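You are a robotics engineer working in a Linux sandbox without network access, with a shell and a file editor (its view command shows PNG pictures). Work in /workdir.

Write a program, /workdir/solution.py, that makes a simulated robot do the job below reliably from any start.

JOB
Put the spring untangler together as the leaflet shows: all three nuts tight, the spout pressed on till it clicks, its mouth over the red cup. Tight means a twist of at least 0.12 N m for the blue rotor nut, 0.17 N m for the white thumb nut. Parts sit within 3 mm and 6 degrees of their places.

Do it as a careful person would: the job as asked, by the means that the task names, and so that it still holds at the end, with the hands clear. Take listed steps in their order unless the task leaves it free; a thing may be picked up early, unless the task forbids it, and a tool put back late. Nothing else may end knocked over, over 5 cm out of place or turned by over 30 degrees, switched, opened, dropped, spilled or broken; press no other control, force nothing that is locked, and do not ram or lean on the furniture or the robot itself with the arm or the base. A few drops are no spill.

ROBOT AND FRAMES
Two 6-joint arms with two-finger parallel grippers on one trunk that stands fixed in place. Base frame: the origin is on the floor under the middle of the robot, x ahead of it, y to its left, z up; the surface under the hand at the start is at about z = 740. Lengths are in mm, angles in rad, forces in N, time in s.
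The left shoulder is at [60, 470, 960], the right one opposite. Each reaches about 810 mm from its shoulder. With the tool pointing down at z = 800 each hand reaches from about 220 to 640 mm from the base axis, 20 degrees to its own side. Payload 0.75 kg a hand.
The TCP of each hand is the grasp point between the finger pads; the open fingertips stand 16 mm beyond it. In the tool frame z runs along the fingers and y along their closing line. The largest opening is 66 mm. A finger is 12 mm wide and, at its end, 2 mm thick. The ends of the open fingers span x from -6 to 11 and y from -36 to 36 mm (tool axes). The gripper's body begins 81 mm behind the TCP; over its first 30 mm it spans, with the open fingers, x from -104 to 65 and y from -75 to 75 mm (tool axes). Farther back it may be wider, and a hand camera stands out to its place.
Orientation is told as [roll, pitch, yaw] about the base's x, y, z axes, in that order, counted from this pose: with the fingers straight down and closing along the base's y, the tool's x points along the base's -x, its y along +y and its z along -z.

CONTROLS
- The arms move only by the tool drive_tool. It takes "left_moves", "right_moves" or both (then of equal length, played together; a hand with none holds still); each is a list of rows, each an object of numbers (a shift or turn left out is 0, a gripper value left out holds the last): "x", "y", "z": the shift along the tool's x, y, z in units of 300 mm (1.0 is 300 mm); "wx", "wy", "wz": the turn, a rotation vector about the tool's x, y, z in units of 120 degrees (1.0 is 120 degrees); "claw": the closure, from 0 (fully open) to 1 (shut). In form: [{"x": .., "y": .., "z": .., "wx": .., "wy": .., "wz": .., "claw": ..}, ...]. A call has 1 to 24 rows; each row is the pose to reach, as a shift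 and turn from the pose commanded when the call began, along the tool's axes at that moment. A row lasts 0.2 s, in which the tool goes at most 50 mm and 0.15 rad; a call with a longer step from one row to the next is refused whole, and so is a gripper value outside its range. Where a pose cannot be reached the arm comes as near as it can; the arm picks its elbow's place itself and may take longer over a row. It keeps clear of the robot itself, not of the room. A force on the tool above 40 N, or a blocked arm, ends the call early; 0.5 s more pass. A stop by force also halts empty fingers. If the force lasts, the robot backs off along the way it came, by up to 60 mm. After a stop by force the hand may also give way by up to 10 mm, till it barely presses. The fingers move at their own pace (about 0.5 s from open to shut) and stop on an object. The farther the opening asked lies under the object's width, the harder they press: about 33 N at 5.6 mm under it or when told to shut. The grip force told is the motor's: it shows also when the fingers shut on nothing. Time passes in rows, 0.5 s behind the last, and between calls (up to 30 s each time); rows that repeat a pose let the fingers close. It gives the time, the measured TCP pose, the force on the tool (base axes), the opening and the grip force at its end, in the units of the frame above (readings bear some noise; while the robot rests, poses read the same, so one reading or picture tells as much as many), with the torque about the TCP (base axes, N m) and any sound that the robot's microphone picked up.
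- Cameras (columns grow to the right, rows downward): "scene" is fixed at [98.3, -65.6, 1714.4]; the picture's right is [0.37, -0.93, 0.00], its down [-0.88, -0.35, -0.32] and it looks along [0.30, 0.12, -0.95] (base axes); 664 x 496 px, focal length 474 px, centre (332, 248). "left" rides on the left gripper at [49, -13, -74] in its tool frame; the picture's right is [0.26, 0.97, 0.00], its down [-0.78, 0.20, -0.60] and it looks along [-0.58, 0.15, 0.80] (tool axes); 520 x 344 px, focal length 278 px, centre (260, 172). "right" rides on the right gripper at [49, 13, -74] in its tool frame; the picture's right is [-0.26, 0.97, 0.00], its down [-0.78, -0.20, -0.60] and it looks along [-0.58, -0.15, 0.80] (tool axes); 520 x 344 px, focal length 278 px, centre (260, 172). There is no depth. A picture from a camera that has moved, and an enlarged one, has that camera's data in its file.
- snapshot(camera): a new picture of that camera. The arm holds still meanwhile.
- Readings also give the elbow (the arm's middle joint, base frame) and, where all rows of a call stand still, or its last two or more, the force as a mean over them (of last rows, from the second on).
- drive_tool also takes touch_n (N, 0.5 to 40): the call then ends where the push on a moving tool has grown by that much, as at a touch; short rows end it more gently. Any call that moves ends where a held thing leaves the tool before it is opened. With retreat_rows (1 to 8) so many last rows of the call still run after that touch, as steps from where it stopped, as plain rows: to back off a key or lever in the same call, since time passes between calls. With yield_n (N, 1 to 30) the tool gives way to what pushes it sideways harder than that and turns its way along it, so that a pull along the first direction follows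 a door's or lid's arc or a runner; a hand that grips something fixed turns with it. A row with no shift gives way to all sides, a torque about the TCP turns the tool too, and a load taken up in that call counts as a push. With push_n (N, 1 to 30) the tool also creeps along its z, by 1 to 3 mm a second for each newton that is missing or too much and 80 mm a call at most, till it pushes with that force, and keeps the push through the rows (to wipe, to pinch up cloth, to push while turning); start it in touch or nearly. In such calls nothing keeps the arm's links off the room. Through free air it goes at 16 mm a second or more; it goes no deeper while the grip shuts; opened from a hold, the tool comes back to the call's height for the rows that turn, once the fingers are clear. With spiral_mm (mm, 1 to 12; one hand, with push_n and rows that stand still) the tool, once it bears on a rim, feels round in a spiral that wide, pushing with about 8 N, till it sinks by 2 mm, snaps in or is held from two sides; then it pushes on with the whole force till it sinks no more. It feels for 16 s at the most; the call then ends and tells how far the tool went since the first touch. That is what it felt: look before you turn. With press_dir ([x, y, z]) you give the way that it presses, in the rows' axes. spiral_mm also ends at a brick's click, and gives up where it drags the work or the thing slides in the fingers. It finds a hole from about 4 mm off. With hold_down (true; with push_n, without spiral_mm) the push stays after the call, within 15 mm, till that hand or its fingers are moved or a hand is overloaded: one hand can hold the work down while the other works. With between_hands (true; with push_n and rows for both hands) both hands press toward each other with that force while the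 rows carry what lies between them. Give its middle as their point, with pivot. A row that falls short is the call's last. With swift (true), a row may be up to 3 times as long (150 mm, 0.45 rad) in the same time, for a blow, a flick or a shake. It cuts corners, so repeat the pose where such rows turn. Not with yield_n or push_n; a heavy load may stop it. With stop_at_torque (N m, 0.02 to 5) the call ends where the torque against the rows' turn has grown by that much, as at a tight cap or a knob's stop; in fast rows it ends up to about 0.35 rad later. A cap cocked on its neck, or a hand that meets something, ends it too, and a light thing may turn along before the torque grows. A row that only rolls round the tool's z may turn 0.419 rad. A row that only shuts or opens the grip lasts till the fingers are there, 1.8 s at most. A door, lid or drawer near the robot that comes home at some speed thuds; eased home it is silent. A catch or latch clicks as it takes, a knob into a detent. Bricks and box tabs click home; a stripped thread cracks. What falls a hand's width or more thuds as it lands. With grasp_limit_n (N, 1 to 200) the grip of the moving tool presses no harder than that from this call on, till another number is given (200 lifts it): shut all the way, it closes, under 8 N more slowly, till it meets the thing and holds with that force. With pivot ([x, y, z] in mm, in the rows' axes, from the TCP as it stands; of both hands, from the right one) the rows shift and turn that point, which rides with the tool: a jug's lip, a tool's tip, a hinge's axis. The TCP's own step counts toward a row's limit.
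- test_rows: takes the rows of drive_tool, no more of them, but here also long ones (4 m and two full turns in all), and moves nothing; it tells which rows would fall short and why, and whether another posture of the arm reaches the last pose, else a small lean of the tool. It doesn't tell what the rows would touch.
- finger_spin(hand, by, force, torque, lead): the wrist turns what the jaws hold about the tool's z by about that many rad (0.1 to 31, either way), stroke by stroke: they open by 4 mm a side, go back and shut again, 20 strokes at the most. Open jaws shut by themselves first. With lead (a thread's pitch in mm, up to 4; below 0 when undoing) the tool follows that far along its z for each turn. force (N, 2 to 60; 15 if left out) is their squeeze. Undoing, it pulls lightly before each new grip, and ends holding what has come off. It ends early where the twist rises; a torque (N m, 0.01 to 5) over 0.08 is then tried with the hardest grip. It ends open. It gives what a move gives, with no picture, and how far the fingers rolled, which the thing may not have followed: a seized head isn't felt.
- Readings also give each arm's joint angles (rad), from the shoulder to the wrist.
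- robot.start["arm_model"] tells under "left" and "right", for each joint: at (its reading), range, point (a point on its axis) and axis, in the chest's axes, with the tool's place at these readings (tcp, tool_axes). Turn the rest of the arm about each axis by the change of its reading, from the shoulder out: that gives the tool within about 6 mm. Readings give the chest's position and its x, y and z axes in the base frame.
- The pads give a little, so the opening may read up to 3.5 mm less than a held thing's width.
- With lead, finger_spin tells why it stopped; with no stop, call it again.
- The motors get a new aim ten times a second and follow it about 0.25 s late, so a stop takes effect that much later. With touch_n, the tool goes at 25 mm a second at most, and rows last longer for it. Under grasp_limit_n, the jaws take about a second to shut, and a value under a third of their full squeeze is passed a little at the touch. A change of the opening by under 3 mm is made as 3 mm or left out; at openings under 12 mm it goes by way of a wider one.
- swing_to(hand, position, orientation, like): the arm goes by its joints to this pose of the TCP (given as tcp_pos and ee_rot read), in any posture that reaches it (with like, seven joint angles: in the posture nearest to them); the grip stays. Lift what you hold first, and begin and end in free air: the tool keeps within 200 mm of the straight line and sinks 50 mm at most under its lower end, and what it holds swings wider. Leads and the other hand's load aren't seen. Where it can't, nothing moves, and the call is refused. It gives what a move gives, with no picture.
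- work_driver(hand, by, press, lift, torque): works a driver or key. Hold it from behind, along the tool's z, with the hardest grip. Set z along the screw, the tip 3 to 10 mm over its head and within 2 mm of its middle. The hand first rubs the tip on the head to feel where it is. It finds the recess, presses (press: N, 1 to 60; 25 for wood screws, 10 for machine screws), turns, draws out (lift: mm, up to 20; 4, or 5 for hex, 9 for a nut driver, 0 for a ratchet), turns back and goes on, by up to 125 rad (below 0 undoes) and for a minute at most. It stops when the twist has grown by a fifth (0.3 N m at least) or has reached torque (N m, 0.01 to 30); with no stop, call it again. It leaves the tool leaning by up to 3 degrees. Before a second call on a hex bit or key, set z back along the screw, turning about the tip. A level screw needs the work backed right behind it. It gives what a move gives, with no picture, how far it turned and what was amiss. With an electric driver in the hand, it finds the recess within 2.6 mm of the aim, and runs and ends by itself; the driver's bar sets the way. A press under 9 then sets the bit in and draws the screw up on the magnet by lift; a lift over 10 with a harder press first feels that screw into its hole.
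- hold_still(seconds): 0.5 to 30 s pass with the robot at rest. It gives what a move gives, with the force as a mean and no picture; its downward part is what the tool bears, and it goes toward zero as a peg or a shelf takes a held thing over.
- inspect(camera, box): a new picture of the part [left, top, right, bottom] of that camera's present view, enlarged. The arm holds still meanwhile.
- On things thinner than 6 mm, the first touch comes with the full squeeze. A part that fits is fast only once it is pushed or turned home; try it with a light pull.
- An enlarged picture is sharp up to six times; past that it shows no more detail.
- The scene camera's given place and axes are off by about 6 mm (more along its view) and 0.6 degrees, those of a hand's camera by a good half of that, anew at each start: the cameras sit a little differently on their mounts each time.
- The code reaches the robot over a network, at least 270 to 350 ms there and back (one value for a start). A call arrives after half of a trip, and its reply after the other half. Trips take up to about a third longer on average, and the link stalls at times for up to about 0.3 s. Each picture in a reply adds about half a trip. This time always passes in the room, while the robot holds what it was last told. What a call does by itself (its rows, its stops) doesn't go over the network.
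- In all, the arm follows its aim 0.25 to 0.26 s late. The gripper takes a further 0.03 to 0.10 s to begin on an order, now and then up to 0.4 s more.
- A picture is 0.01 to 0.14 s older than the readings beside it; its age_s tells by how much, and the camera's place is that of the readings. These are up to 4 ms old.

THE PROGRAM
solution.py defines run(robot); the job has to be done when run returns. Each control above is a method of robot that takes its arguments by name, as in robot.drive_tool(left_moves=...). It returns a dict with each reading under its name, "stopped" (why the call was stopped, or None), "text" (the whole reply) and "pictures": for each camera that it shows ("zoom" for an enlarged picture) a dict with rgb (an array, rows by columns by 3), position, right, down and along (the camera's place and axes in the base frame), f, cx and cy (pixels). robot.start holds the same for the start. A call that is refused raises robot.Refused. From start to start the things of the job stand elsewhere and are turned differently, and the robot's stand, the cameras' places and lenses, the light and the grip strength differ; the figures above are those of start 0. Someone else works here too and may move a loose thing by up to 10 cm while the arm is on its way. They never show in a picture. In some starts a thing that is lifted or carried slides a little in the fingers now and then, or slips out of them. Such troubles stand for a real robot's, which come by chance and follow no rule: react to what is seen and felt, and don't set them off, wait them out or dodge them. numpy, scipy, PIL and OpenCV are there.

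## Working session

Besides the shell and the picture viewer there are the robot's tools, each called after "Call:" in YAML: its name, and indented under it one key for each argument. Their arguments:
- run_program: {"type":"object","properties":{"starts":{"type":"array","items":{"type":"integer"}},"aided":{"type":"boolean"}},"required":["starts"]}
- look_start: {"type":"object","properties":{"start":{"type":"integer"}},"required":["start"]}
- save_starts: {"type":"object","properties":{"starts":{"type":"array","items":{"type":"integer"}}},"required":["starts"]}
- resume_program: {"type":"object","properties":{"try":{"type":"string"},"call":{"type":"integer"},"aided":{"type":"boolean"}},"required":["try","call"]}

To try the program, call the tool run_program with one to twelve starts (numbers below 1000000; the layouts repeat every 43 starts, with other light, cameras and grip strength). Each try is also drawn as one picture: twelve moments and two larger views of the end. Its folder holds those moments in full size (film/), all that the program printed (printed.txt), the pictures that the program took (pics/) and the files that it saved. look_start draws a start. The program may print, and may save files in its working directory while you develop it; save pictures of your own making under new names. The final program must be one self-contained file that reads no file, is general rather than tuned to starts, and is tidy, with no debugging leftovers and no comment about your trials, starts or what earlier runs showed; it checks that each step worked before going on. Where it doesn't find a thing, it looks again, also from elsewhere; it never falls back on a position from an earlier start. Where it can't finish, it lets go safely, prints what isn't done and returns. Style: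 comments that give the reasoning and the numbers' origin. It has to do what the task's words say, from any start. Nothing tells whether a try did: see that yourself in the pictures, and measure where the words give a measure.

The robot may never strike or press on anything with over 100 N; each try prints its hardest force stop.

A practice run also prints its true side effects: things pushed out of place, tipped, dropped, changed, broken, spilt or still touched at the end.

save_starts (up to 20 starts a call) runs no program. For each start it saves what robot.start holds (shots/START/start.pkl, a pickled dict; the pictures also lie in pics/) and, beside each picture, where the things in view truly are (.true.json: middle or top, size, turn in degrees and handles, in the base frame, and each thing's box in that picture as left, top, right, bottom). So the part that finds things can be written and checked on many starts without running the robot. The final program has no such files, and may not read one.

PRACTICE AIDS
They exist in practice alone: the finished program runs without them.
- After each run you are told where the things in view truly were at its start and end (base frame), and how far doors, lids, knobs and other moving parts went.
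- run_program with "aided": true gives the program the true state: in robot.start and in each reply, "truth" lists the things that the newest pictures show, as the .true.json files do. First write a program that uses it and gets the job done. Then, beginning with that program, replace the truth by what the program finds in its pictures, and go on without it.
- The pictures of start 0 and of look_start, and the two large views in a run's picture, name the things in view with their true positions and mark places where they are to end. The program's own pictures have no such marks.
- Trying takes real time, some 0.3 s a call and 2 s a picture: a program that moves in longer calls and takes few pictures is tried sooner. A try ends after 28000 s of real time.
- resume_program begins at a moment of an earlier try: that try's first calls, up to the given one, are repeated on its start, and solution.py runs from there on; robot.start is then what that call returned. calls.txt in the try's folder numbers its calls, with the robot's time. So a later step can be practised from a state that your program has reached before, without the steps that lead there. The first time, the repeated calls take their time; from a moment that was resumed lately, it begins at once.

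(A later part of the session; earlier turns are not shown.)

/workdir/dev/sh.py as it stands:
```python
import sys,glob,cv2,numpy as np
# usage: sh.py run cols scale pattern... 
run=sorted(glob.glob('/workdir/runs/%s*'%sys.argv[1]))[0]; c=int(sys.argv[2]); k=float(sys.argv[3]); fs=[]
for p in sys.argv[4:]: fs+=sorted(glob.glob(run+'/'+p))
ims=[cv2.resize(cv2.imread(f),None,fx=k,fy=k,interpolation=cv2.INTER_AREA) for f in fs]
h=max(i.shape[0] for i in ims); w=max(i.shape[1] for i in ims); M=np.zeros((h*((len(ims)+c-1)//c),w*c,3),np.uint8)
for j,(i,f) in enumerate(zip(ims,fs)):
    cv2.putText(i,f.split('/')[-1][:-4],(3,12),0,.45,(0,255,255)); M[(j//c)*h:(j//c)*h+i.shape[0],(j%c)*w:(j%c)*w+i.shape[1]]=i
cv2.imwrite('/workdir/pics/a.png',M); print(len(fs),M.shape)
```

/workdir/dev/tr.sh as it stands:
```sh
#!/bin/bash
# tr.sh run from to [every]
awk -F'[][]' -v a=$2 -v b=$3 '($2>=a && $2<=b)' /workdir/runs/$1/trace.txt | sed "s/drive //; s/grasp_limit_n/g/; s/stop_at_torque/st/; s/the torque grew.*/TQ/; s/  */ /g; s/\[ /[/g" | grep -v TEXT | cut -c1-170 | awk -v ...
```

View /workdir/runs/037_start94/film.png

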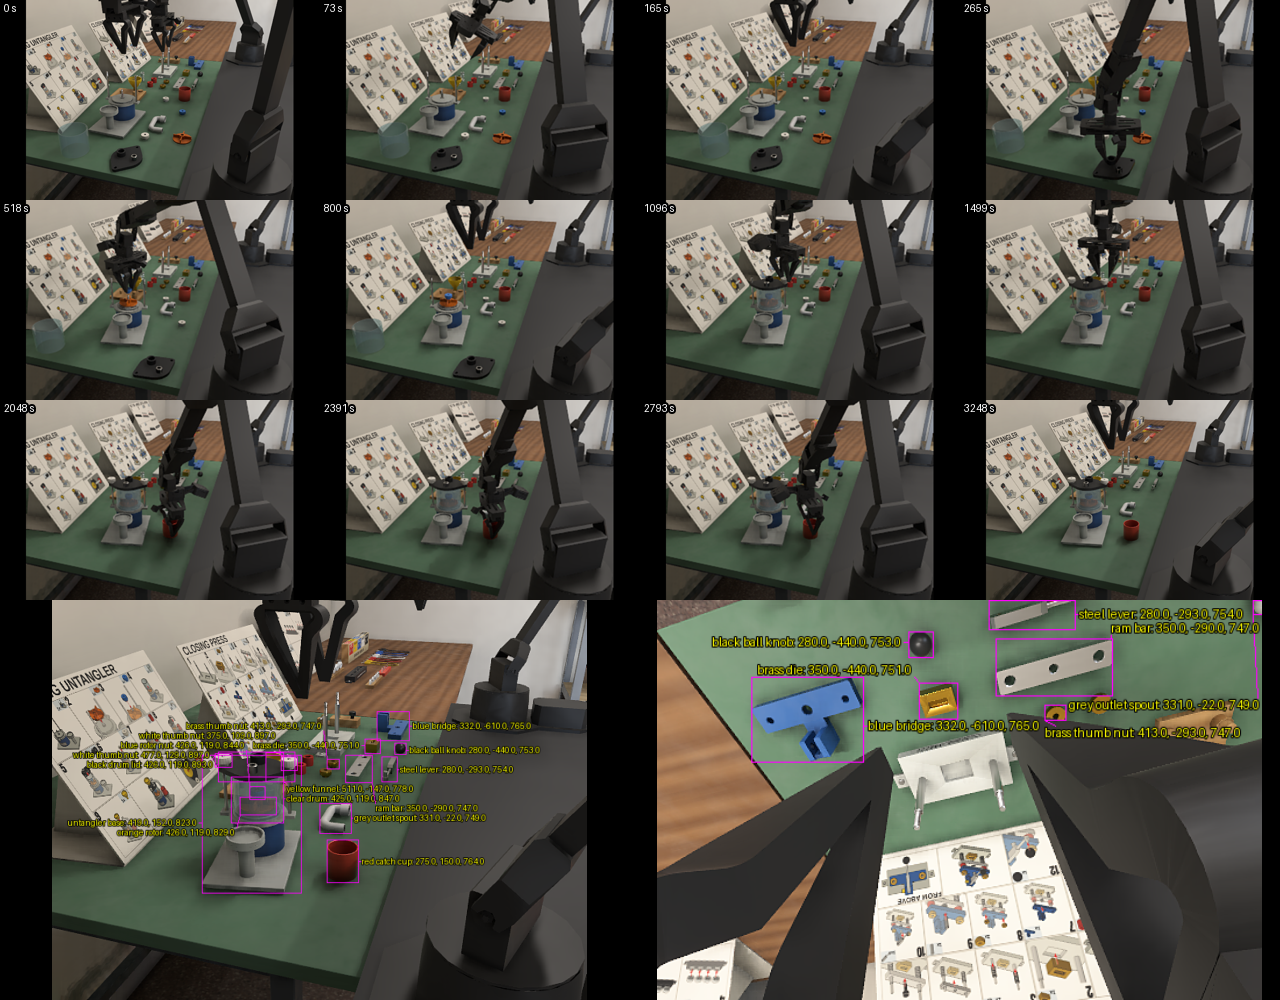

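View /workdir/runs/037_start94/map.png

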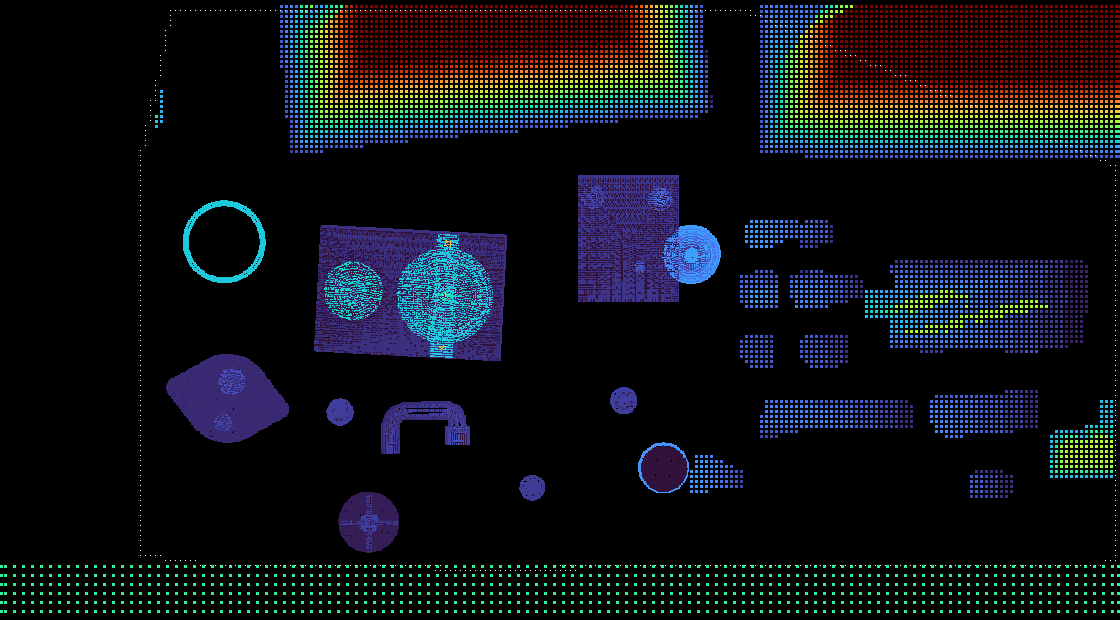

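```bash
cd /workdir && dev/tr.sh 037_start94 871 935 | grep -v "home" | cut -c1-170; cat dev/st.py dev/why.py
```

```text
[871] fit white nut left f1047 e0.60 p0.95 a0.39 n102 [-0.47 0.06 -0.94] [1.63 -0.37 0. ] [373.65 106.15 889.29] 0.1s
[871] # seat white nut 0.6028493731622426 0.9544588923454285 102 [-0.31 0.22 -0.37 1.61 -0.35 0. ]
[871] # STEP 10 put the cup in its dish
[871] # moving the cup with the left hand
[872] l 2 [372.6 107.2 963.3] F [0.8 -1.5 -2.5] M [-0.1 -0.12 -0.01] o 60.8 0.1 {'g': 200} 
[873] l 24 [323.8 -78.5 842.6] F [-5.1 11.3 0.9] M [0.12 0.04 -0.01] o 60.8 0.0 
[874] l 7 [298.7 -118.9 811.2] F [-4.5 10.4 0.9] M [0.06 -0.03 -0.01] o 60.8 0.1 
[875] l 2 [298. -118.9 810.4] F [-0.5 1.4 -0.2] M [-0.07 -0.11 -0.02] o 65.8 0.0 
[877] fit cup left f501 e0.99 p1.00 a0.93 n75 [0.32 0.24 0.44] [-0.01 -0.01 -0. ] [293.41 -142.8 787.56] 0.1s
[878] l 2 [297.8 -119. 810.5] F [-1.5 0.8 -0.1] M [-0.12 -0.08 0.05] o 60.8 0.1 
[879] l 5 [296. -125.9 777.3] F [-6. 12.3 2.6] M [0.12 0.14 0. ] o 60.8 0.0 
[880] l 2 [295.4 -129.4 781.2] F [2.5 -4.9 -3. ] M [0. -0.05 -0.02] o 60.8 0.2 
[881] l 1 [294.1 -129.3 781.7] F [4.9 -9.8 -3.2] M [-0.11 -0.12 0. ] o 60.8 0.0 
[882] fit cup left f453 e0.98 p1.00 a0.91 n75 [-0.27 0.18 0.81] [0. 0.04 -0. ] [293.17 -142.99 787.1 ] 0.1s
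[883] l 7 [296.3 -132.6 758.3] F [-5.3 10.7 3.8] M [0.11 0.13 -0.03] o 60.8 0.0 
[884] l 2 [295. -136.8 759.2] F [-5.8 11.6 2.8] M [0.11 -0.02 -0.05] o 60.8 0.1 
[885] l 1 [292.2 -134.3 756.1] F [-4. 6.8 0. ] M [-0.2 -0.06 0.04] o 60.8 0.1 
[886] l 1 [294.4 -136.9 761.2] F [-3.1 7.4 1.4] M [0.03 0.08 0. ] o 60.8 0.2 
[887] l 2 [297.7 -137.2 763.6] F [0. 2.4 0.6] M [0.08 0.06 -0.03] o 60.8 0.0 
[888] l 2 [294.3 -140.4 764. ] F [3.4 -6.7 0. ] M [0.16 0.02 -0.02] o 60.8 0.1 
[889] l 1 [293.9 -138.2 763.1] F [0.1 -1.7 1.1] M [-0.16 -0.03 0.07] o 60.8 0.1 
[890] l 1 [293.3 -135.3 760.6] F [2.3 -5.4 1.2] M [0.15 0.12 -0.05] o 60.8 0.3 
[891] l 1 [293.3 -136. 757.9] F [3.6 -8.1 -0.5] M [0.16 0.04 -0.05] o 60.8 0.0 
[892] l 1 [292.6 -136.7 760.7] F [1.2 -4.2 -0.6] M [0.19 0. -0.03] o 60.8 0.0 
[893] l 2 [292.6 -137.5 763. ] F [0.9 -0.5 1.6] M [0.08 -0.01 -0.03] o 47.2 9.7 {'g': 12} 
[894] l 5 [291.3 -133.9 765.6] F [6.9 -16.3 -5.7] M [-0.11 -0.03 0.01] o 47.2 10.0 
[895] l 7 [293.1 -137.1 781.2] F [7.7 -16.1 -4.2] M [0.13 -0.02 -0.02] o 47.2 9.1 
[896] l 5 [293.9 -135.1 794.6] F [6.8 -13.9 -4.3] M [0.11 0.12 -0.04] o 47.2 10.2 
[897] fit cup left f350 e0.96 p1.00 a0.84 n75 [0.1 -0.04 0.64] [-0.28 -0.17 -0. ] [293.97 -140.97 818.52] 0.1s
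[898] l 24 [282.5 143.8 994.4] F [0.2 -0.1 2. ] M [0.13 0.04 -0.06] o 47.2 10.0 
[899] l 9 [281.5 145.6 790.5] F [0.9 -0.3 2.1] M [0.08 0.14 -0.08] o 47.2 10.0 
[900] fit cup left f350 e0.91 p1.00 a0.76 n75 [0.64 -0.61 0.51] [-0.42 -0.48 0. ] [280.59 140.4 814.38] 0.1s
[901] l 6 [283.1 146.7 766.4] F [1.1 -0.8 3.5] M [0.05 0.09 -0.03] o 47.2 9.7 
[902] l 4 [282.8 146.3 763. ] F [-0.1 2.1 10.2] M [0.07 0.19 -0.09] o 47.2 9.7 
[903] l 1 [283. 146.2 763. ] F [0. -1. 0.6] M [0.06 0.13 -0.06] o 47.2 9.3 
[904] l 2 [283.8 145.4 762.8] F [1.6 -3.1 0.5] M [0.01 0.12 -0.09] o 61.1 0.0 {'g': 200} 
[905] l 6 [285.9 151.2 781.1] F [3.7 -4.5 -5.6] M [-0.11 -0.17 0.1 ] o 61.1 0.1 
[906] l 5 [289.8 161.6 814.2] F [3.9 -4.6 -5.3] M [-0.11 -0.13 0.07] o 61.1 0.1 
[907] fit cup left f541 e0.99 p1.00 a0.93 n75 [1.34 0.03 -0.61] [-0.01 -0.03 0. ] [282.21 140.26 787.8 ] 0.1s
[907] # moving the cup with the left hand
[908] l 2 [289.2 162.1 814.4] F [3. -3.1 -4.5] M [-0.07 -0.09 0.06] o 61.1 0.0 {'g': 200} 
[909] l 24 [280.7 149.9 884.9] F [-3.4 4.5 0.1] M [-0.15 -0.1 0.05] o 61.1 0.0 
[910] l 18 [280.4 138.3 814.5] F [1. -0.2 3.1] M [0.09 0.13 0.04] o 61.1 0.1 
[911] l 2 [280.1 138.4 813.8] F [1. -1.1 3.6] M [0.23 0.09 -0.04] o 65.9 0.0 
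[913] fit cup left f478 e0.90 p0.80 a0.77 n152 [-0.39 -0.3 -0.13] [-0.05 0.03 0. ] [281.86 140.67 787.42] 0.2s
[914] l 2 [279.3 139.8 811.6] F [-2.1 4.1 1.1] M [-0.16 -0.11 0.02] o 61.0 0.1 
[915] l 5 [278.5 140.3 782.5] F [0.9 -1.3 2.3] M [0.15 0.09 0.04] o 61.0 0.0 
[916] fit cup left f434 e0.83 p0.85 a0.69 n152 [-0.06 0.03 0.34] [0.06 0.01 -0. ] [281.77 140.6 786.99] 0.2s
[917] l 6 [278.3 140.3 761.7] F [0.2 -1.2 2.7] M [0.19 0.1 0. ] o 61.0 0.0 
[918] l 1 [279.3 138.9 761.5] F [0.7 -0.4 1.4] M [0.18 0.07 -0.04] o 61.0 0.1 
[919] l 2 [279.7 139.9 760.5] F [-0.7 -0.2 3.2] M [0.09 -0.04 -0.05] o 46.4 9.5 {'g': 12} 
[920] l 5 [278.9 140.8 772.8] F [0.8 -2. -5. ] M [-0.19 -0.1 -0.02] o 46.4 10.1 
[921] l 6 [278.4 141.5 799.6] F [0.2 0.1 -4.3] M [-0.1 -0.16 -0.05] o 46.4 10.2 
[922] fit cup left f328 e0.67 p0.77 a0.42 n143 [-1.04 1.72 0.07] [1.83 1.15 0. ] [279.05 141.05 826.25] 0.1s
[923] l 3 [278.5 140.5 791. ] F [0.8 0.2 3. ] M [0.13 0.06 -0.04] o 46.4 9.8 
[924] fit cup left f329 e0.68 p0.78 a0.40 n143 [-0.64 0.08 0.02] [-0.12 0.23 0. ] [279.75 141.1 817.61] 0.1s
[925] l 7 [276.1 142.5 763.7] F [-1.9 2. 3.3] M [0.16 0.08 -0.05] o 46.4 10.2 
[926] l 1 [277.3 141.3 763.7] F [-2.9 4.2 1.6] M [0.17 0.07 -0.04] o 46.4 10.0 
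[927] l 4 [278.3 139.5 760.4] F [-3.6 4. 8.8] M [0.33 0.07 0. ] o 46.4 10.1 
[928] l 1 [278.4 139.3 760.4] F [1.7 -2.2 1. ] M [0.05 0.12 0.01] o 46.4 9.6 
[929] l 2 [278.5 139.2 760.4] F [0.1 -0.6 -0.7] M [0.03 -0.03 -0.02] o 61.4 0.1 {'g': 200} 
[930] l 6 [278.6 139.7 778.9] F [1.3 -2.4 -4.7] M [-0.14 -0.06 0.05] o 61.4 0.0 
[931] l 5 [279.4 142.2 811.9] F [0.1 0.4 -6. ] M [-0.15 -0.09 0.07] o 61.4 0.1 
[932] fit cup left f490 e0.88 p0.74 a0.72 n154 [-0.07 0.01 -0.29] [-0.1 -0.04 -0. ] [280.04 140.33 787.23] 0.1s
[932] # moving the cup with the left hand
[933] l 2 [280.3 141.7 813.4] F [2.6 -2.3 -4.1] M [0. -0.08 -0.03] o 61.4 0.0 {'g': 200} 
[934] l 3 [277. 139.8 815.4] F [0.5 -0.4 -5.6] M [-0.19 -0.11 0. ] o 61.4 0.1 
[935] l 2 [277. 139.7 815.6] F [-0.9 0.3 -0.1] M [0.01 -0.07 -0.03] o 65.9 0.0 
# st.py run call name : why can't this part be gripped in a saved state; draws the map to pics/a.png
import sys; RUN, N, NAME = sys.argv[1], int(sys.argv[2]), sys.argv[3]; sys.argv=['x']
exec(open('/workdir/dev/sim.py').read().split("if __name__")[0])
job = restore(None, RUN, N); job.__class__ = Sim
draw_map(job, '/tmp/h/m.png'); cv2.imwrite('/workdir/pics/a.png', cv2.imread('/tmp/h/m.png')[60:, 100:900])
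exec('for p in job.loose():' + open('/workdir/dev/why.py').read().split('for p in job.loose():')[1])
# why.py id name : runs the harness, then lists the best grips on a part and what limits them
import sys; I, NAME = int(sys.argv[1]), sys.argv[2]; sys.argv=['x']
exec(open('/workdir/dev/sim.py').read().split("if __name__")[0].replace("    done = True\n", "    done = True; globals()['JOB'] = job\n"))
print(one(I)[2]); job = JOB
for p in job.loose():
    if p.name == NAME:
        print(p.name,p.T[:3,3],tilt_of(p.T)/DEG, 'grips', len(job.grips(p,p.T,job.room([p]))))
        room=job.room([p]); res=[]
        rooms={'clutter':Room(job.clutter.points()), 'plat': Room(PLATFORM), **{q.name+str(i):Room(apply(T,skin(q.name))) for i,(q,T) in enumerate(job.things([p]))}}
        for arm,hold in product(job.arms.values(),usable_holds(p.name)+usable_holds(p.name,True)):
            for S in p.same:
                tool=p.T@S@hold.G
                if tool[2,2]<-0.5 and strain(arm,tool)[0]<np.inf:
                    cl=gripper(hold.opening)
                    ways=[tool,backed(tool,20),raised(tool,20),backed(tool,HOVER),raised(tool,45)]
                    cs=[room.clearance(w,cl) for w in ways]
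                    res.append((min(cs),above_table(tool,cl),arm.hand,hold.contact,max(strain(arm,w)[0] for w in ways),ways[np.argmin(cs)],cl,hold.opening,np.argmin(cs)))
        res.sort(key=lambda r:-r[0]); print(len(res), 'reachable; holds', len(usable_holds(p.name)), 'of', len(HOLDS[p.name]))
        for r in res[:6]:
            print(round(r[0],1),round(r[1],1),r[2],r[3],round(r[4],1),'open',r[7],'way',r[8],{k:round(R.clearance(r[5],r[6]),1) for k,R in rooms.items() if R.clearance(r[5],r[6])<6})
```

```bash
cd /workdir && dev/tr.sh 037_start94 86 163 | grep "fit" | cut -c1-170
```

```text
[101] fit board scene f4071 e0.26 p0.47 a0.05 n237 [2.77 -7.44 4.07] [-0.65 0.09 3.29] [558.27 -142.93 744.07] 0.3s
[102] fit board scene f4071 e0.14 p1.00 a0.13 n107 [4.14 -5.53 3.64] [-0.85 -0.3 -0.82] [533.03 -80.29 743.64] 0.8s
[103] fit board scene f4113 e0.29 p0.09 a0.18 n236 [1.88 2.31 -0.49] [1.4 -0.11 0.7 ] [480.33 -211.96 739.51] 0.9s
[104] fit board scene f4071 e0.17 p0.35 a0.03 n236 [1.81 3.57 -1.54] [0.77 -0.2 0.7 ] [445.35 -124.29 738.46] 0.8s
[105] fit spout scene f4076 e0.73 p0.93 a0.61 n207 [13.74 8.61 -2.65] [0.64 0.8 -0.28] [313.78 76.56 758.99] 0.4s
[106] fit spout scene f4076 e0.59 p0.94 a0.41 n207 [7.3 4.71 -2.27] [-0.69 -0.15 -0.26] [315.5 70.79 755.56] 0.6s
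[107] fit spout scene f4076 e0.00 p0.00 a0.00 n0 [0. 0. 0.] [0. 0. 0.] [495.2 -60.75 750.98] 0.0s
[108] fit spout scene f4076 e0.00 p0.00 a0.00 n0 [0. 0. 0.] [0. 0. 0.] [495.2 -60.75 750.98] 0.0s
[109] fit spout scene f4071 e0.35 p0.00 a0.11 n36 [-3.42 4.4 1.61] [-1.47 1. -3.7 ] [564.62 -64.93 755.52] 0.7s
[110] fit spout scene f4076 e0.35 p0.00 a0.14 n41 [1.13 1.61 -0.79] [0.76 -0.54 -1.31] [563.25 -65.8 756.83] 0.3s
[111] fit spout scene f4076 e0.37 p0.98 a0.28 n215 [2.29 5.56 0.33] [6.21 -1.92 -3.27] [311.82 121.02 745.33] 1.0s
[112] fit spout scene f4071 e0.36 p0.99 a0.20 n213 [-0.03 -2.93 0.09] [-0.31 -0.24 2.24] [311.13 122.54 749.1 ] 0.7s
[113] fit spout scene f4113 e0.24 p1.00 a0.09 n163 [-2.68 1.3 -1.73] [-3.46 2.17 -4.31] [438.73 203.1 762.4 ] 0.5s
[114] fit spout scene f4071 e0.21 p1.00 a0.09 n163 [0.12 -0.54 0.13] [-1.06 -0.44 0.57] [438.79 202.5 761.55] 0.3s
[115] fit spout scene f4071 e0.14 p1.00 a0.11 n212 [0.62 3.72 -4.5 ] [47.94 -3.45 25.36] [667.15 67.1 754.67] 0.9s
[116] fit spout scene f4071 e0.24 p0.99 a0.15 n211 [-1.24 4.37 -1.5 ] [5.63 -0.53 -7.45] [665.28 70.12 758.05] 0.2s
[117] fit rotor scene f4071 e0.47 p1.00 a0.33 n181 [-0.3 4.79 1.36] [1.34 0.73 -2.55] [236.47 168.29 754.64] 0.5s
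[118] fit rotor scene f4076 e0.79 p1.00 a0.71 n223 [-0.55 0.45 0.77] [0.01 -0.3 -0.12] [238.71 153.34 740.77] 0.7s
[119] fit blue nut scene f4071 e0.84 p0.96 a0.66 n129 [0.15 -0.02 0.23] [0.28 -0.17 0. ] [273.17 -10.94 740.23] 0.5s
[120] fit blue nut scene f4071 e0.00 p0.00 a0.00 n0 [0. 0. 0.] [0. 0. 0.] [449.65 45.93 761.5 ] 0.0s
[121] fit blue nut scene f4071 e0.00 p0.00 a0.00 n0 [0. 0. 0.] [0. 0. 0.] [463.37 12.24 751.5 ] 0.0s
[122] fit blue nut scene f4071 e0.45 p0.80 a0.38 n137 [-0.01 -0.53 -0.55] [-0.05 0.1 -0. ] [273.02 -10.39 754.55] 0.4s
[123] fit blue nut scene f4071 e0.84 p0.96 a0.70 n129 [1.21 -2.24 5.1 ] [0.63 -0.08 0. ] [271.27 -1.29 745.1 ] 0.3s
[124] fit blue nut scene f4071 e0.00 p0.00 a0.00 n0 [0. 0. 0.] [0. 0. 0.] [483.73 49.15 750. ] 0.0s
[125] fit blue nut scene f4076 e0.00 p0.00 a0.00 n0 [0. 0. 0.] [0. 0. 0.] [459.19 21.23 744.4 ] 0.0s
[126] fit drum scene f3480 e0.54 p0.83 a0.44 n419 [-3.81 5.44 0.73] [0.1 -0.21 -0. ] [518.5 297.83 740.73] 0.7s
[127] fit drum scene f3129 e0.16 p0.84 a0.06 n440 [-2.99 2.53 -0.36] [7.16 0.3 -0. ] [527.18 278.68 782.99] 0.4s
[128] fit drum scene f4071 e0.30 p0.00 a0.07 n255 [4.21 5.5 1.2 ] [2.58 -1.04 0. ] [414.91 -106.32 775.79] 0.4s
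[129] fit drum scene f3713 e0.17 p0.97 a0.08 n407 [-0.65 1.89 0.1 ] [0. 0.42 -0. ] [552.46 251.17 740.1 ] 0.8s
[130] fit drum scene f4071 e0.30 p0.49 a0.17 n391 [-0.42 -5.22 -1.04] [-3.36 -2.84 -0. ] [589.64 189.57 738.96] 0.8s
[131] fit lid scene f3797 e0.66 p1.00 a0.55 n321 [-7.07 -16.38 13.94] [-0.25 -0.06 1.62] [362.65 293.41 748.06] 0.6s
[132] fit lid scene f3634 e0.77 p1.00 a0.64 n331 [-5.69 8.12 -0.11] [-0.21 0.09 -1.67] [362.73 293.27 739.89] 0.8s
[133] fit white nut scene f4071 e0.69 p1.00 a0.06 n151 [2.53 -1.89 0.12] [-7.73 0.21 -0.01] [671.01 -180.65 749.57] 0.3s
[134] fit white nut scene f4076 e0.72 p0.49 a0.04 n151 [-0.93 -0.1 1.61] [2.05 -0.12 -0. ] [602.02 -110.22 753.03] 0.5s
[135] fit white nut scene f4076 e0.82 p0.90 a0.63 n135 [0.93 0.07 0.79] [0.38 -0.02 -0. ] [360.01 -101.06 740.79] 0.3s
[136] fit white nut scene f4071 e0.75 p0.85 a0.60 n134 [-0.65 0.03 -0.74] [0.58 0.05 -0. ] [349.33 179.92 739.26] 0.3s
[137] fit white nut scene f4113 e0.39 p0.78 a0.14 n135 [0.95 0.12 0.21] [0.38 0.31 0. ] [348.67 -345.61 740.21] 0.5s
[138] fit white nut scene f4076 e0.00 p0.00 a0.00 n0 [0. 0. 0.] [0. 0. 0.] [530.03 63.36 744.4 ] 0.0s
[139] fit white nut scene f4071 e0.48 p0.67 a0.35 n141 [-1.22 0.21 0.68] [0.04 -0.26 0. ] [360.89 -104.37 754.32] 0.4s
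[140] fit white nut scene f4076 e0.36 p0.67 a0.25 n141 [-0.91 -0.98 0.11] [-0.38 0.13 0. ] [349.06 180.87 754.89] 0.3s
[141] fit white nut scene f4071 e0.69 p1.00 a0.08 n151 [1.02 -1.35 0.12] [-7.63 0.34 0.01] [671.19 -181.15 751.08] 0.3s
[142] fit white nut scene f4076 e0.72 p0.49 a0.06 n151 [0.07 0.23 1.62] [2.05 -0.11 0. ] [601.87 -109.94 752.03] 0.3s
[143] fit white nut scene f4071 e0.75 p0.85 a0.57 n134 [-0.66 0.07 -0.72] [0.59 0.01 -0. ] [349.32 179.95 739.28] 0.7s
[144] fit white nut scene f4113 e0.37 p0.78 a0.12 n135 [0.83 0.13 0.25] [0.4 0.25 0. ] [348.56 -345.6 740.25] 0.5s
[145] fit white nut scene f4076 e0.00 p0.00 a0.00 n0 [0. 0. 0.] [0. 0. 0.] [530.03 63.36 744.4 ] 0.0s
[146] fit white nut scene f4071 e0.43 p0.77 a0.26 n135 [-0.85 -0.07 -0.42] [0.1 -0.1 0. ] [449.23 -333.66 739.58] 0.6s
[147] fit white nut scene f4076 e0.38 p0.68 a0.23 n141 [-0.58 -0.16 0.59] [-0.57 0.02 -0. ] [349.39 180.05 754.41] 0.8s
[148] fit white nut scene f4113 e0.33 p0.80 a0.22 n141 [-0.04 0.23 -1.18] [-0.11 0.5 -0. ] [459.14 -370.23 756.18] 0.6s
[149] fit cup scene f4071 e0.77 p0.94 a0.55 n167 [-0.7 8.12 2.87] [-0.63 0.42 -0. ] [294.12 -148.8 785.13] 0.1s
[150] fit cup scene f4071 e0.75 p0.94 a0.25 n269 [3.31 -5.21 -1.73] [-0.24 -0.21 0. ] [293.76 -145.9 738.27] 0.3s
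[151] fit cup scene f4076 e0.42 p0.97 a0.31 n166 [-1.58 0.45 2.36] [-1.68 -0.14 -0. ] [287.15 -114.93 765.58] 0.5s
[152] fit cup scene f4071 e0.71 p1.00 a0.22 n270 [12.21 -8.63 -0.59] [0.94 0.63 0. ] [321.92 -169.4 751.79] 0.2s
[153] fit funnel scene f4071 e0.57 p0.81 a0.24 n315 [-2.44 9.9 3.68] [-0.64 -0.41 -0. ] [517.18 -172.31 743.68] 0.3s
[154] fit funnel scene f4071 e0.29 p0.74 a0.21 n280 [-1.17 3.52 2.07] [4.48 0.11 0. ] [553.87 -259.82 749.17] 0.3s
[155] fit funnel scene f4071 e0.34 p0.63 a0.25 n234 [0.65 5.7 1.63] [6.57 0.39 0.01] [530.53 -184.68 747.34] 0.5s
[162] fit board left f1195 e0.65 p1.00 a0.38 n235 [-4.81 4.47 0.45] [0.08 -0.11 -0.18] [522.78 -107.2 740.45] 0.3s
[163] fit funnel left f1648 e0.73 p0.95 a0.60 n311 [4.09 14.78 9.81] [-0.6 0.11 0. ] [508.17 -155.59 749.81] 0.4s
```

View /workdir/runs/037_start65/film.png

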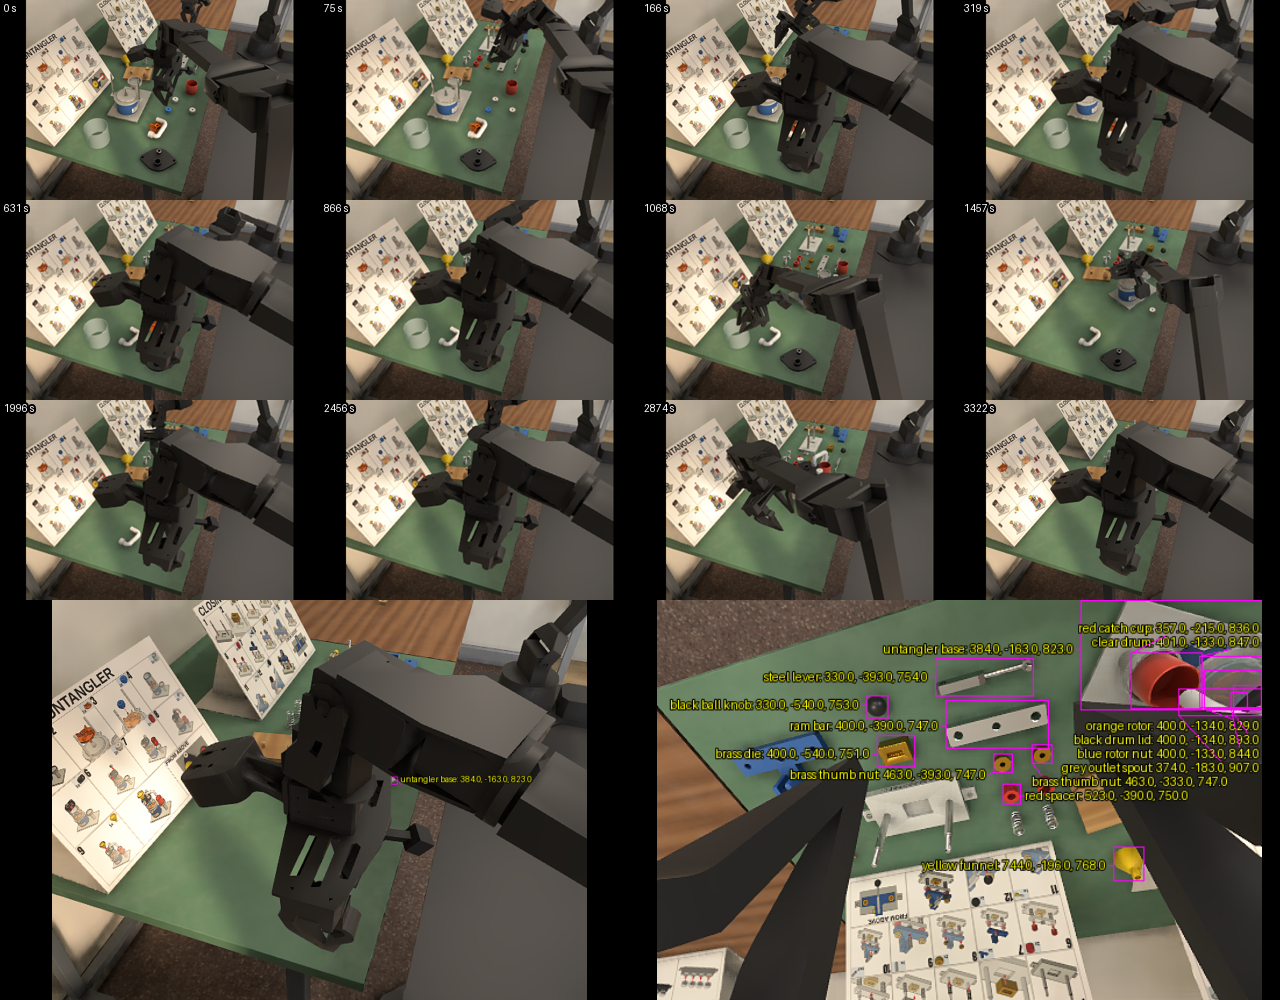

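```bash
cd /workdir && dev/tr.sh 037_start65 1604 1640 | grep -v "home" | cut -c1-170
```

```text
[1604] fit spout right f719 e0.75 p1.00 a0.63 n80 [0.59 -0.52 2.69] [-0.75 -0.81 -0.53] [389.81 -152.58 892.63] 0.1s
[1604] # seat spout 0.7533800468884865 1.0 80 [0.45 -0.36 0.87 -0.73 -0.75 -0.53]
[1604] # STEP 12 put the funnel in its socket
[1604] # moving the funnel with the right hand
[1605] r 2 [390.5 -152. 976.8] F [-0.4 -1.1 -4.5] M [0.14 -0.16 0.01] o 65.9 0.0 {'g': 200} 
[1606] r 24 [631.8 -303.8 857.2] F [0.9 0.5 2.6] M [-0.03 0.11 -0.1 ] o 65.9 0.0 
[1607] r 2 [630.7 -305.2 822.2] F [1.7 0.9 2.1] M [-0.06 0.11 -0.14] o 65.9 0.1 
[1609] fit funnel right f722 e0.70 p1.00 a0.58 n135 [1.08 0.6 1.38] [0.08 -0.04 0. ] [652.45 -271.8 746.82] 0.1s
[1610] r 2 [630.4 -305.3 821.2] F [0.6 0.9 2.5] M [-0.07 0.13 -0.14] o 65.9 0.1 
[1611] r 5 [650.2 -309.4 793. ] F [-6.7 -2.9 2.3] M [-0.08 0.11 -0.11] o 65.9 0.1 
[1612] r 1 [652.7 -308.6 794.8] F [-8.2 -4.4 2.7] M [-0.07 0.05 -0.04] o 65.9 0.0 
[1613] fit funnel right f551 e0.72 p0.85 a0.60 n137 [0.34 -0.16 0.11] [-0.09 0.02 0. ] [652.16 -271.97 746.88] 0.1s
[1614] r 7 [661.7 -312.6 777.7] F [-10. -3.6 3.3] M [0.03 -0.08 0.06] o 65.9 0.1 
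[1615] r 2 [665.5 -312. 776.6] F [-5.2 -1. 2.3] M [-0.15 0.11 -0.14] o 65.9 0.0 
[1616] r 2 [664.3 -312. 777.1] F [-5.1 -2.9 2. ] M [0.18 -0.08 0.09] o 65.9 0.0 
[1617] r 2 [664.4 -311.6 777. ] F [-5.6 -1.8 3.3] M [-0.01 -0.03 -0.05] o 53.6 9.6 {'g': 12} 
[1618] r 5 [664.3 -310.5 790.5] F [9.9 4.1 -5.8] M [0.05 -0.14 0.14] o 53.6 9.8 
[1619] r 6 [662.9 -312. 812.2] F [4.2 2.2 -5. ] M [0.12 -0.08 0.06] o 53.6 10.0 
[1620] fit funnel right f411 e0.72 p0.89 a0.65 n115 [-0.77 0.8 0.96] [0.09 -0.08 0. ] [651.29 -272.48 783.35] 0.1s
[1621] r 24 [661.8 -312.8 926.9] F [-1. -0.5 0.1] M [0.04 -0.07 0.05] o 26.9 0.0 stopped in row 6 (right hand): the held thing left the tool; the commanded pose is now th
[1622] r 2 [661.8 -312.8 926.9] F [-0.3 -0.7 0.1] M [0.04 -0.03 0.04] o 65.9 0.0 {'g': 200} 
[1622] # the funnel has slipped out of the fingers
[1623] r 15 [250. -401. 1099.] F [3.1 2. 3. ] M [0.01 -0.21 0.01] o 65.9 0.0 
[1624] fit base scene f2139 e0.09 p0.12 a0.07 n1712 [1.7 -1.67 0.06] [-0.19 -0.23 1.05] [399.46 -131.79 740. ] 0.3s
[1625] r 12 [328.9 -109.8 965.3] F [-4.4 -8.9 -0.8] M [-0.13 0.16 -0.03] o 65.9 0.0 
[1626] fit base right f368 e0.69 p0.89 a0.61 n1312 [0.1 -0.38 0.29] [-0.11 -0.17 0.11] [401.35 -130.98 740.23] 0.2s
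[1627] fit base right f406 e0.66 p0.89 a0.58 n1234 [0.09 -0.02 0.31] [-0.06 -0.16 -0.05] [401.54 -131.08 740.25] 0.2s
[1628] r 12 [250.7 -398.9 1101.6] F [3.7 1.7 4. ] M [-0.04 -0.15 0. ] o 65.9 0.0 
```

```bash
cd /workdir && dev/tr.sh 037_start65 691 800 | grep "fit\|#" | cut -c1-150 | head -60; for s in 72 110 53; do echo == $s; grep -v "  peck\|  seat\|  stroke\|  turned\|  tighten\|  press \|drawn" runs/037_start$s/log.txt | sed 's/  */ /g; s/ t[0-9]*\]/]/; s/STEP \([0-9]*\).*/S\1/; s/the //g; s/ with \(.\)[a-z]* hand/ \1/' | cut -c1-120 | tr '\n' ' '; echo; done
```

```text
[691] fit blue nut right f1010 e0.54 p0.93 a0.37 n127 [-0.49 0.38 2.06] [-0.19 1.67 0. ] [401.99 -130.12 838.2 ] 0.1s
[691] # seat blue nut 0.5396007796842031 0.9345131516456604 127 [-0.08 0.13 0.77 -0.17 1.71 0. ]
[691] # STEP 5 put the drum on
[698] fit drum left f495 e0.74 p0.00 a0.63 n387 [0.36 0.83 -0.99] [-0.31 0.12 0. ] [564.48 173.09 739.01] 0.1s
[702] fit drum left f471 e0.73 p0.00 a0.59 n279 [0.01 -0.13 -0.54] [-0.25 0.17 0. ] [564.35 173.28 739.16] 0.1s
[709] fit drum left f390 e0.63 p0.00 a0.50 n183 [-0.6 -0.29 -0.1 ] [-1.21 -0.47 -0. ] [560.83 175.42 770.46] 0.1s
[711] fit base left f382 e0.65 p0.87 a0.49 n275 [1.2 1.32 0.06] [-0.06 0.02 -0.1 ] [402.86 -132.36 739.99] 0.1s
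[712] fit drum left f397 e0.56 p0.00 a0.47 n173 [0.47 1.32 -0.6 ] [-0.71 -0.15 -0. ] [401.06 -131.78 858.24] 0.2s
[714] fit drum left f398 e0.58 p0.00 a0.44 n137 [-0.74 0.08 0.13] [-1.92 3.15 0. ] [403.23 -131.2 818.39] 0.1s
[715] fit base left f278 e0.62 p0.47 a0.45 n286 [0.04 0.42 0.15] [-0.11 -0.07 -0.21] [403.18 -132.6 740.09] 0.1s
[728] # peck 0 [-0.14 3.37 6.06 -0.37 -0.94 -0.55]
[742] # peck 1 [1.74 0.42 6.12 -0.41 -0.06 0.91]
[752] # peck 2 [2.29 0.47 6.41 0.1 -0.23 -0.15]
[754] fit drum left f399 e0.44 p0.00 a0.39 n162 [3.25 1.64 1.9 ] [-0.22 -1.21 0. ] [406.55 -134.53 819.78] 0.1s
[755] fit drum left f350 e0.54 p0.00 a0.28 n173 [1.59 1.79 4.06] [-0.13 -2.94 -0. ] [406.2 -132.92 821.96] 0.2s
[756] fit base left f278 e0.60 p0.62 a0.45 n271 [-0.21 0.4 0.12] [-0.09 -0.07 -0.15] [403.52 -132.63 740.06] 0.1s
[770] # peck 3 [-0.13 2. 8.88 -0.29 -2.76 0.66]
[775] # peck 4 [3.65 1.26 8.8 0.01 -0.63 -0.08]
[791] # peck 5 [-0.53 3.99 5.63 0.61 0.27 -0.55]
[793] fit drum left f390 e0.44 p0.00 a0.28 n152 [1.34 -3.09 2.69] [-4.64 -0.02 -0. ] [403.32 -133.13 821.28] 0.1s
[794] fit drum left f342 e0.42 p0.00 a0.36 n158 [2.68 -4.11 0.84] [-5.88 0.61 0. ] [402.74 -134.69 819.41] 0.1s
[795] fit base left f278 e0.60 p0.57 a0.45 n277 [-0.31 0.25 0.11] [-0.09 -0.06 -0.07] [403.77 -132.48 740.04] 0.2s
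== 72
[0] S0 [90] calibrated on 1 + 16 + 16 views, which miss by 1.0 to 5.7 standard deviations [91] S1 [192] S2 [192] moving drum l [217] moving blue nut r [243] moving white nut r [270] moving spout r [295] drawing base by [-153. -73.] mm r [325] moving rotor l [350] moving lid l [375] moving white nut l [400] moving spout l [425] drawing base by [-70. 179.] mm l [451] moving spout r [479] drawing base by [-44. -89.] mm r [511] drawing base by [ -9. -16.] mm r [536] S3 [536] moving rotor l [604] S4 [723] S5 [770] S6 [770] moving lid l [848] S7 [919] S8 [919] moving white nut l [1048] S9 [1077] S10 [1083] cup isn't where it was [1144] S11 [1159] passing spout to right hand [1228] S12 [1262] S13 [1277] END at step 14 of 14 
== 110
[0] S0 [98] calibrated on 1 + 16 + 15 views, which miss by 1.0 to 2.5 standard deviations [99] S1 [266] S2 [266] moving rotor l [295] moving rotor r [329] right arm was stopped: stopped in row 5 (right hand): force on tool passed its limit at 41 N (readings are from af [377] moving lid l [403] drawing base by [-127. 139.] mm l [435] drawing base by [-91. 118.] mm l [461] drawing base by [-67. 86.] mm l [495] S3 [495] moving rotor r [578] S4 [578] moving blue nut r [749] S5 [798] S6 [846] S7 [930] S8 [930] moving white nut r [1081] S9 [1108] S10 [1108] moving cup r [1169] S11 [1186] passing spout to left hand [1240] S12 [1286] S13 [1296] END at step 14 of 14 
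== 53
[0] S0 [88] calibrated on 1 + 16 + 15 views, which miss by 0.8 to 2.4 standard deviations [89] S1 [146] S2 [146] moving blue nut l [171] moving drum l [193] moving lid l [217] drawing base by [-106. 106.] mm l [250] moving rotor l [275] moving spout r [302] drawing base by [-118. -57.] mm r [332] moving white nut r [356] drawing base by [ -70. -126.] mm r [390] S3 [446] S4 [446] moving blue nut l [614] S5 [646] S6 [646] moving lid l [712] S7 [802] S8 [910] S9 [940] S10 [984] S11 [984] moving spout r [1036] passing spout to right hand [1084] S12 [1123] S13 [1144] END at step 14 of 14 
```

```bash
cd /workdir && dev/tr.sh 037_start110 295 335 | grep -v "home" | cut -c1-170; python3 dev/sh.py 037_start65 3 0.8 'fits/0712_*' 'fits/0714_*' 'fits/0715_*' 'fits/0755_*' 'fits/0794_*' 'fits/0709_*'
```

```text
[295] fit rotor left f772 e0.86 p1.00 a0.77 n187 [-0.41 0.32 -0.15] [0.11 -0.03 0.17] [350.09 -41.79 739.14] 0.2s
[295] fit rotor left f772 e0.71 p1.00 a0.48 n189 [-0.31 0.44 -0.12] [0.1 -0.05 -1.67] [350.09 -41.81 739.18] 0.1s
[295] fit rotor left f772 e0.68 p1.00 a0.39 n189 [-0.2 0.52 -0.08] [0.09 -0.07 0.7 ] [350.11 -41.81 739.21] 0.1s
[295] fit rotor left f772 e0.67 p1.00 a0.45 n186 [-0.06 0.54 -0.11] [0.07 -0.09 2.08] [350.1 -41.8 739.18] 0.1s
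[295] fit rotor left f772 e0.68 p1.00 a0.45 n186 [0.08 0.54 -0.12] [0.04 -0.09 -1.25] [350.1 -41.8 739.17] 0.1s
[295] fit rotor left f772 e0.71 p1.00 a0.54 n192 [0.22 0.49 -0.11] [-0. -0.11 1.46] [350.09 -41.8 739.18] 0.1s
[295] # moving the rotor with the right hand
[296] r 2 [246.8 -401.1 1101.7] F [0.7 -0.1 0.2] M [-0.02 -0.02 -0.02] o 66.1 0.1 {'g': 200} 
[297] l 20 [249.6 399.9 1101.4] F [3.8 -2.1 2.4] M [-0.06 -0.15 0.03] o 15.8 0.0 
[298] r 20 [345. -40.6 811.4] F [-4.7 -6.9 2.8] M [-0.2 0.1 0.07] o 66.1 0.1 
[300] fit rotor right f760 e0.90 p1.00 a0.86 n205 [0.43 -0.21 -0.16] [0.14 0.02 -0.04] [349.62 -41.7 739.08] 0.1s
[300] fit rotor right f760 e0.72 p1.00 a0.65 n208 [0.37 -0.3 -0.19] [0.09 0.02 -1.6 ] [349.63 -41.71 739.05] 0.2s
[300] fit rotor right f760 e0.69 p1.00 a0.56 n210 [0.27 -0.4 -0.21] [0.08 0.01 -0.13] [349.63 -41.7 739.04] 0.2s
[300] fit rotor right f760 e0.67 p1.00 a0.55 n208 [0.16 -0.45 -0.21] [0.08 -0.03 2.1 ] [349.63 -41.7 739.04] 0.2s
[300] fit rotor right f760 e0.68 p1.00 a0.56 n206 [0.04 -0.48 -0.21] [0.05 -0.05 -1.68] [349.62 -41.71 739.04] 0.2s
[300] fit rotor right f760 e0.71 p1.00 a0.62 n204 [-0.08 -0.48 -0.19] [0.04 -0.07 3.68] [349.62 -41.72 739.06] 0.1s
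[301] r 2 [346.4 -39.2 811.3] F [-4.8 -7.6 1.1] M [0.18 -0.08 -0.06] o 15.7 0.0 
[302] r 5 [347.4 -26.9 782.4] F [-5. -8. 2.6] M [-0.21 0.11 0.05] o 15.7 0.0 
[303] r 1 [346.6 -25.8 782.8] F [-4.7 -8.4 2.3] M [0.23 -0.11 -0.09] o 15.7 0.0 
[304] r 1 [346.2 -27.8 782.6] F [-5.3 -8.1 0.8] M [0.19 -0.09 -0.06] o 15.7 0.0 
[305] fit rotor right f730 e0.85 p1.00 a0.78 n191 [0.06 0.11 0.1 ] [0.14 0.02 -0.03] [349.59 -41.87 739.3 ] 0.1s
[305] fit rotor right f730 e0.68 p1.00 a0.56 n193 [0.08 0.08 0.06] [0.1 0.04 -1.17] [349.59 -41.86 739.26] 0.1s
[305] fit rotor right f730 e0.65 p0.99 a0.51 n196 [0.09 0.06 0.05] [0.11 0.03 0.35] [349.6 -41.86 739.26] 0.1s
[305] fit rotor right f730 e0.63 p1.00 a0.51 n196 [0.11 0.03 0.05] [0.11 -0.01 0.28] [349.59 -41.86 739.25] 0.1s
[305] fit rotor right f730 e0.65 p1.00 a0.51 n188 [0.12 0. 0.06] [0.11 -0.04 -0.31] [349.59 -41.87 739.26] 0.1s
[305] fit rotor right f730 e0.69 p0.99 a0.61 n195 [0.11 -0.03 0.06] [0.1 -0.07 2.5 ] [349.6 -41.87 739.26] 0.1s
[306] r 6 [344.6 -23.2 763. ] F [-3.7 -5.7 2.2] M [-0.14 0.24 0.02] o 15.7 0.0 
[307] r 2 [345. -22.3 763.1] F [-3.2 -5. 3.7] M [-0.24 0.07 0.04] o 1.8 33.2 {'g': 200} 
[308] r 5 [344.5 -22.6 771.1] F [0.5 1.2 -6. ] M [0.23 -0.12 -0.09] o 1.8 33.8 
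[309] r 6 [344.9 -22.9 798.5] F [1. 0.4 -5. ] M [0.18 -0.07 -0.05] o 1.8 33.7 
[310] fit rotor right f555 e0.81 p1.00 a0.73 n158 [0.28 -0.82 0.24] [0.13 -0.17 0.1 ] [349.63 -41.76 775.02] 0.1s
[311] r 18 [291.4 -320.9 793.9] F [1.3 0.6 3.2] M [-0.04 0.21 0.08] o 1.8 32.9 
[312] fit rotor right f555 e0.83 p0.98 a0.76 n158 [0.42 -0.43 -0.38] [-0.26 0.02 -0.17] [300.87 -337.54 769.47] 0.1s
[313] r 7 [292.5 -318.7 770.8] F [-1.7 1. 16.2] M [-0.18 -0.25 0.07] o 2.9 32.9 
[314] r 2 [289.8 -319. 768.8] F [-4.3 1. 18.5] M [-0.19 -0.72 -0.01] o 2.5 32.9 
[315] r 2 [289.4 -319. 768.5] F [-5.3 2.5 20.7] M [-0.18 -0.61 0.03] o 2.5 33.2 
[316] r 2 [289.4 -319. 768.5] F [-4.7 2.6 20.3] M [-0.2 -0.49 0.01] o 2.5 33.0 
[317] r 2 [289.1 -319.1 768.4] F [-4.1 2.7 20.6] M [-0.2 -0.45 0.11] o 2.5 33.4 
[318] r 2 [289.1 -319.1 768.4] F [-2.8 4.4 17.3] M [-0.1 -0.54 0.03] o 2.5 32.7 
[319] r 2 [289.1 -319.1 768.4] F [-2.8 4.2 17. ] M [-0.1 -0.43 0.01] o 2.5 33.0 
[320] r 2 [289.1 -319.2 768.4] F [-2.3 4.8 16.6] M [-0.13 -0.42 0.03] o 2.5 32.9 
[321] r 1 [289.1 -319.2 768.4] F [-0.1 4.9 17.8] M [-0.21 -0.05 0.15] o 2.5 33.2 
[322] r 1 [289. -319.3 768.4] F [0.4 5.4 18.6] M [-0.18 -0.17 0.19] o 2.5 33.1 
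[323] r 1 [289.4 -319.4 768.1] F [1.5 5.4 14.9] M [0.17 0.11 0.06] o 1.6 33.0 
[324] r 1 [289.4 -319.5 768.1] F [1.2 4.2 16.4] M [0.15 0.21 0.1 ] o 1.6 33.8 
[325] r 1 [289.6 -319.6 768.1] F [-0.4 3. 19.4] M [0.12 0.12 0.08] o 1.6 33.1 
[326] r 1 [289.6 -319.8 767.8] F [2.1 2.2 18.7] M [0.09 0.18 0.04] o 1.6 32.6 
[327] r 1 [289.6 -319.8 767.7] F [0.3 2.9 18.8] M [0.11 0.13 0.02] o 1.6 32.6 
[328] r 1 [289.7 -320. 767.7] F [-0.6 0.9 19.1] M [0.02 -0.03 0.02] o 1.6 33.0 
[329] r 5 [290.3 -320.2 767.2] F [-1.4 0.2 1.4] M [0.04 -0.17 -0.13] o 2.0 33.1 stopped in row 5 (right hand): the force on the tool passed its limit at 41 N (the reading
[329] # the right arm was stopped: stopped in row 5 (right hand): the force on the tool passed its limit at 41 N (the readings are from after the stop); the commanded pos
[330] r 1 [290.3 -320.2 767.3] F [-2.6 0.4 1.1] M [0.02 -0.1 -0.08] o 1.8 33.2 
[331] r 5 [290. -320.8 779.2] F [-1.3 -0.5 -6.4] M [0.07 -0.2 -0.06] o 1.8 32.7 
[332] r 5 [290.7 -320.4 798.4] F [0.2 -0.4 -6.3] M [0.04 -0.24 -0.07] o 1.8 32.6 
[333] r 24 [249.3 -400.4 1098.9] F [-0.1 0.3 -4.3] M [0.13 -0.21 0.02] o 1.8 33.4 
[334] fit base scene f1819 e0.22 p0.21 a0.14 n757 [0.86 -1.86 -0.15] [0.08 -0.46 0.13] [517.29 -32.86 739.95] 0.1s
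[335] fit blue nut scene f3736 e0.10 p0.04 a0.07 n129 [0.93 -0.17 0.24] [0.01 0.05 0. ] [329.6 -173.85 740.24] 0.1s
6 (550, 1248, 3)
```

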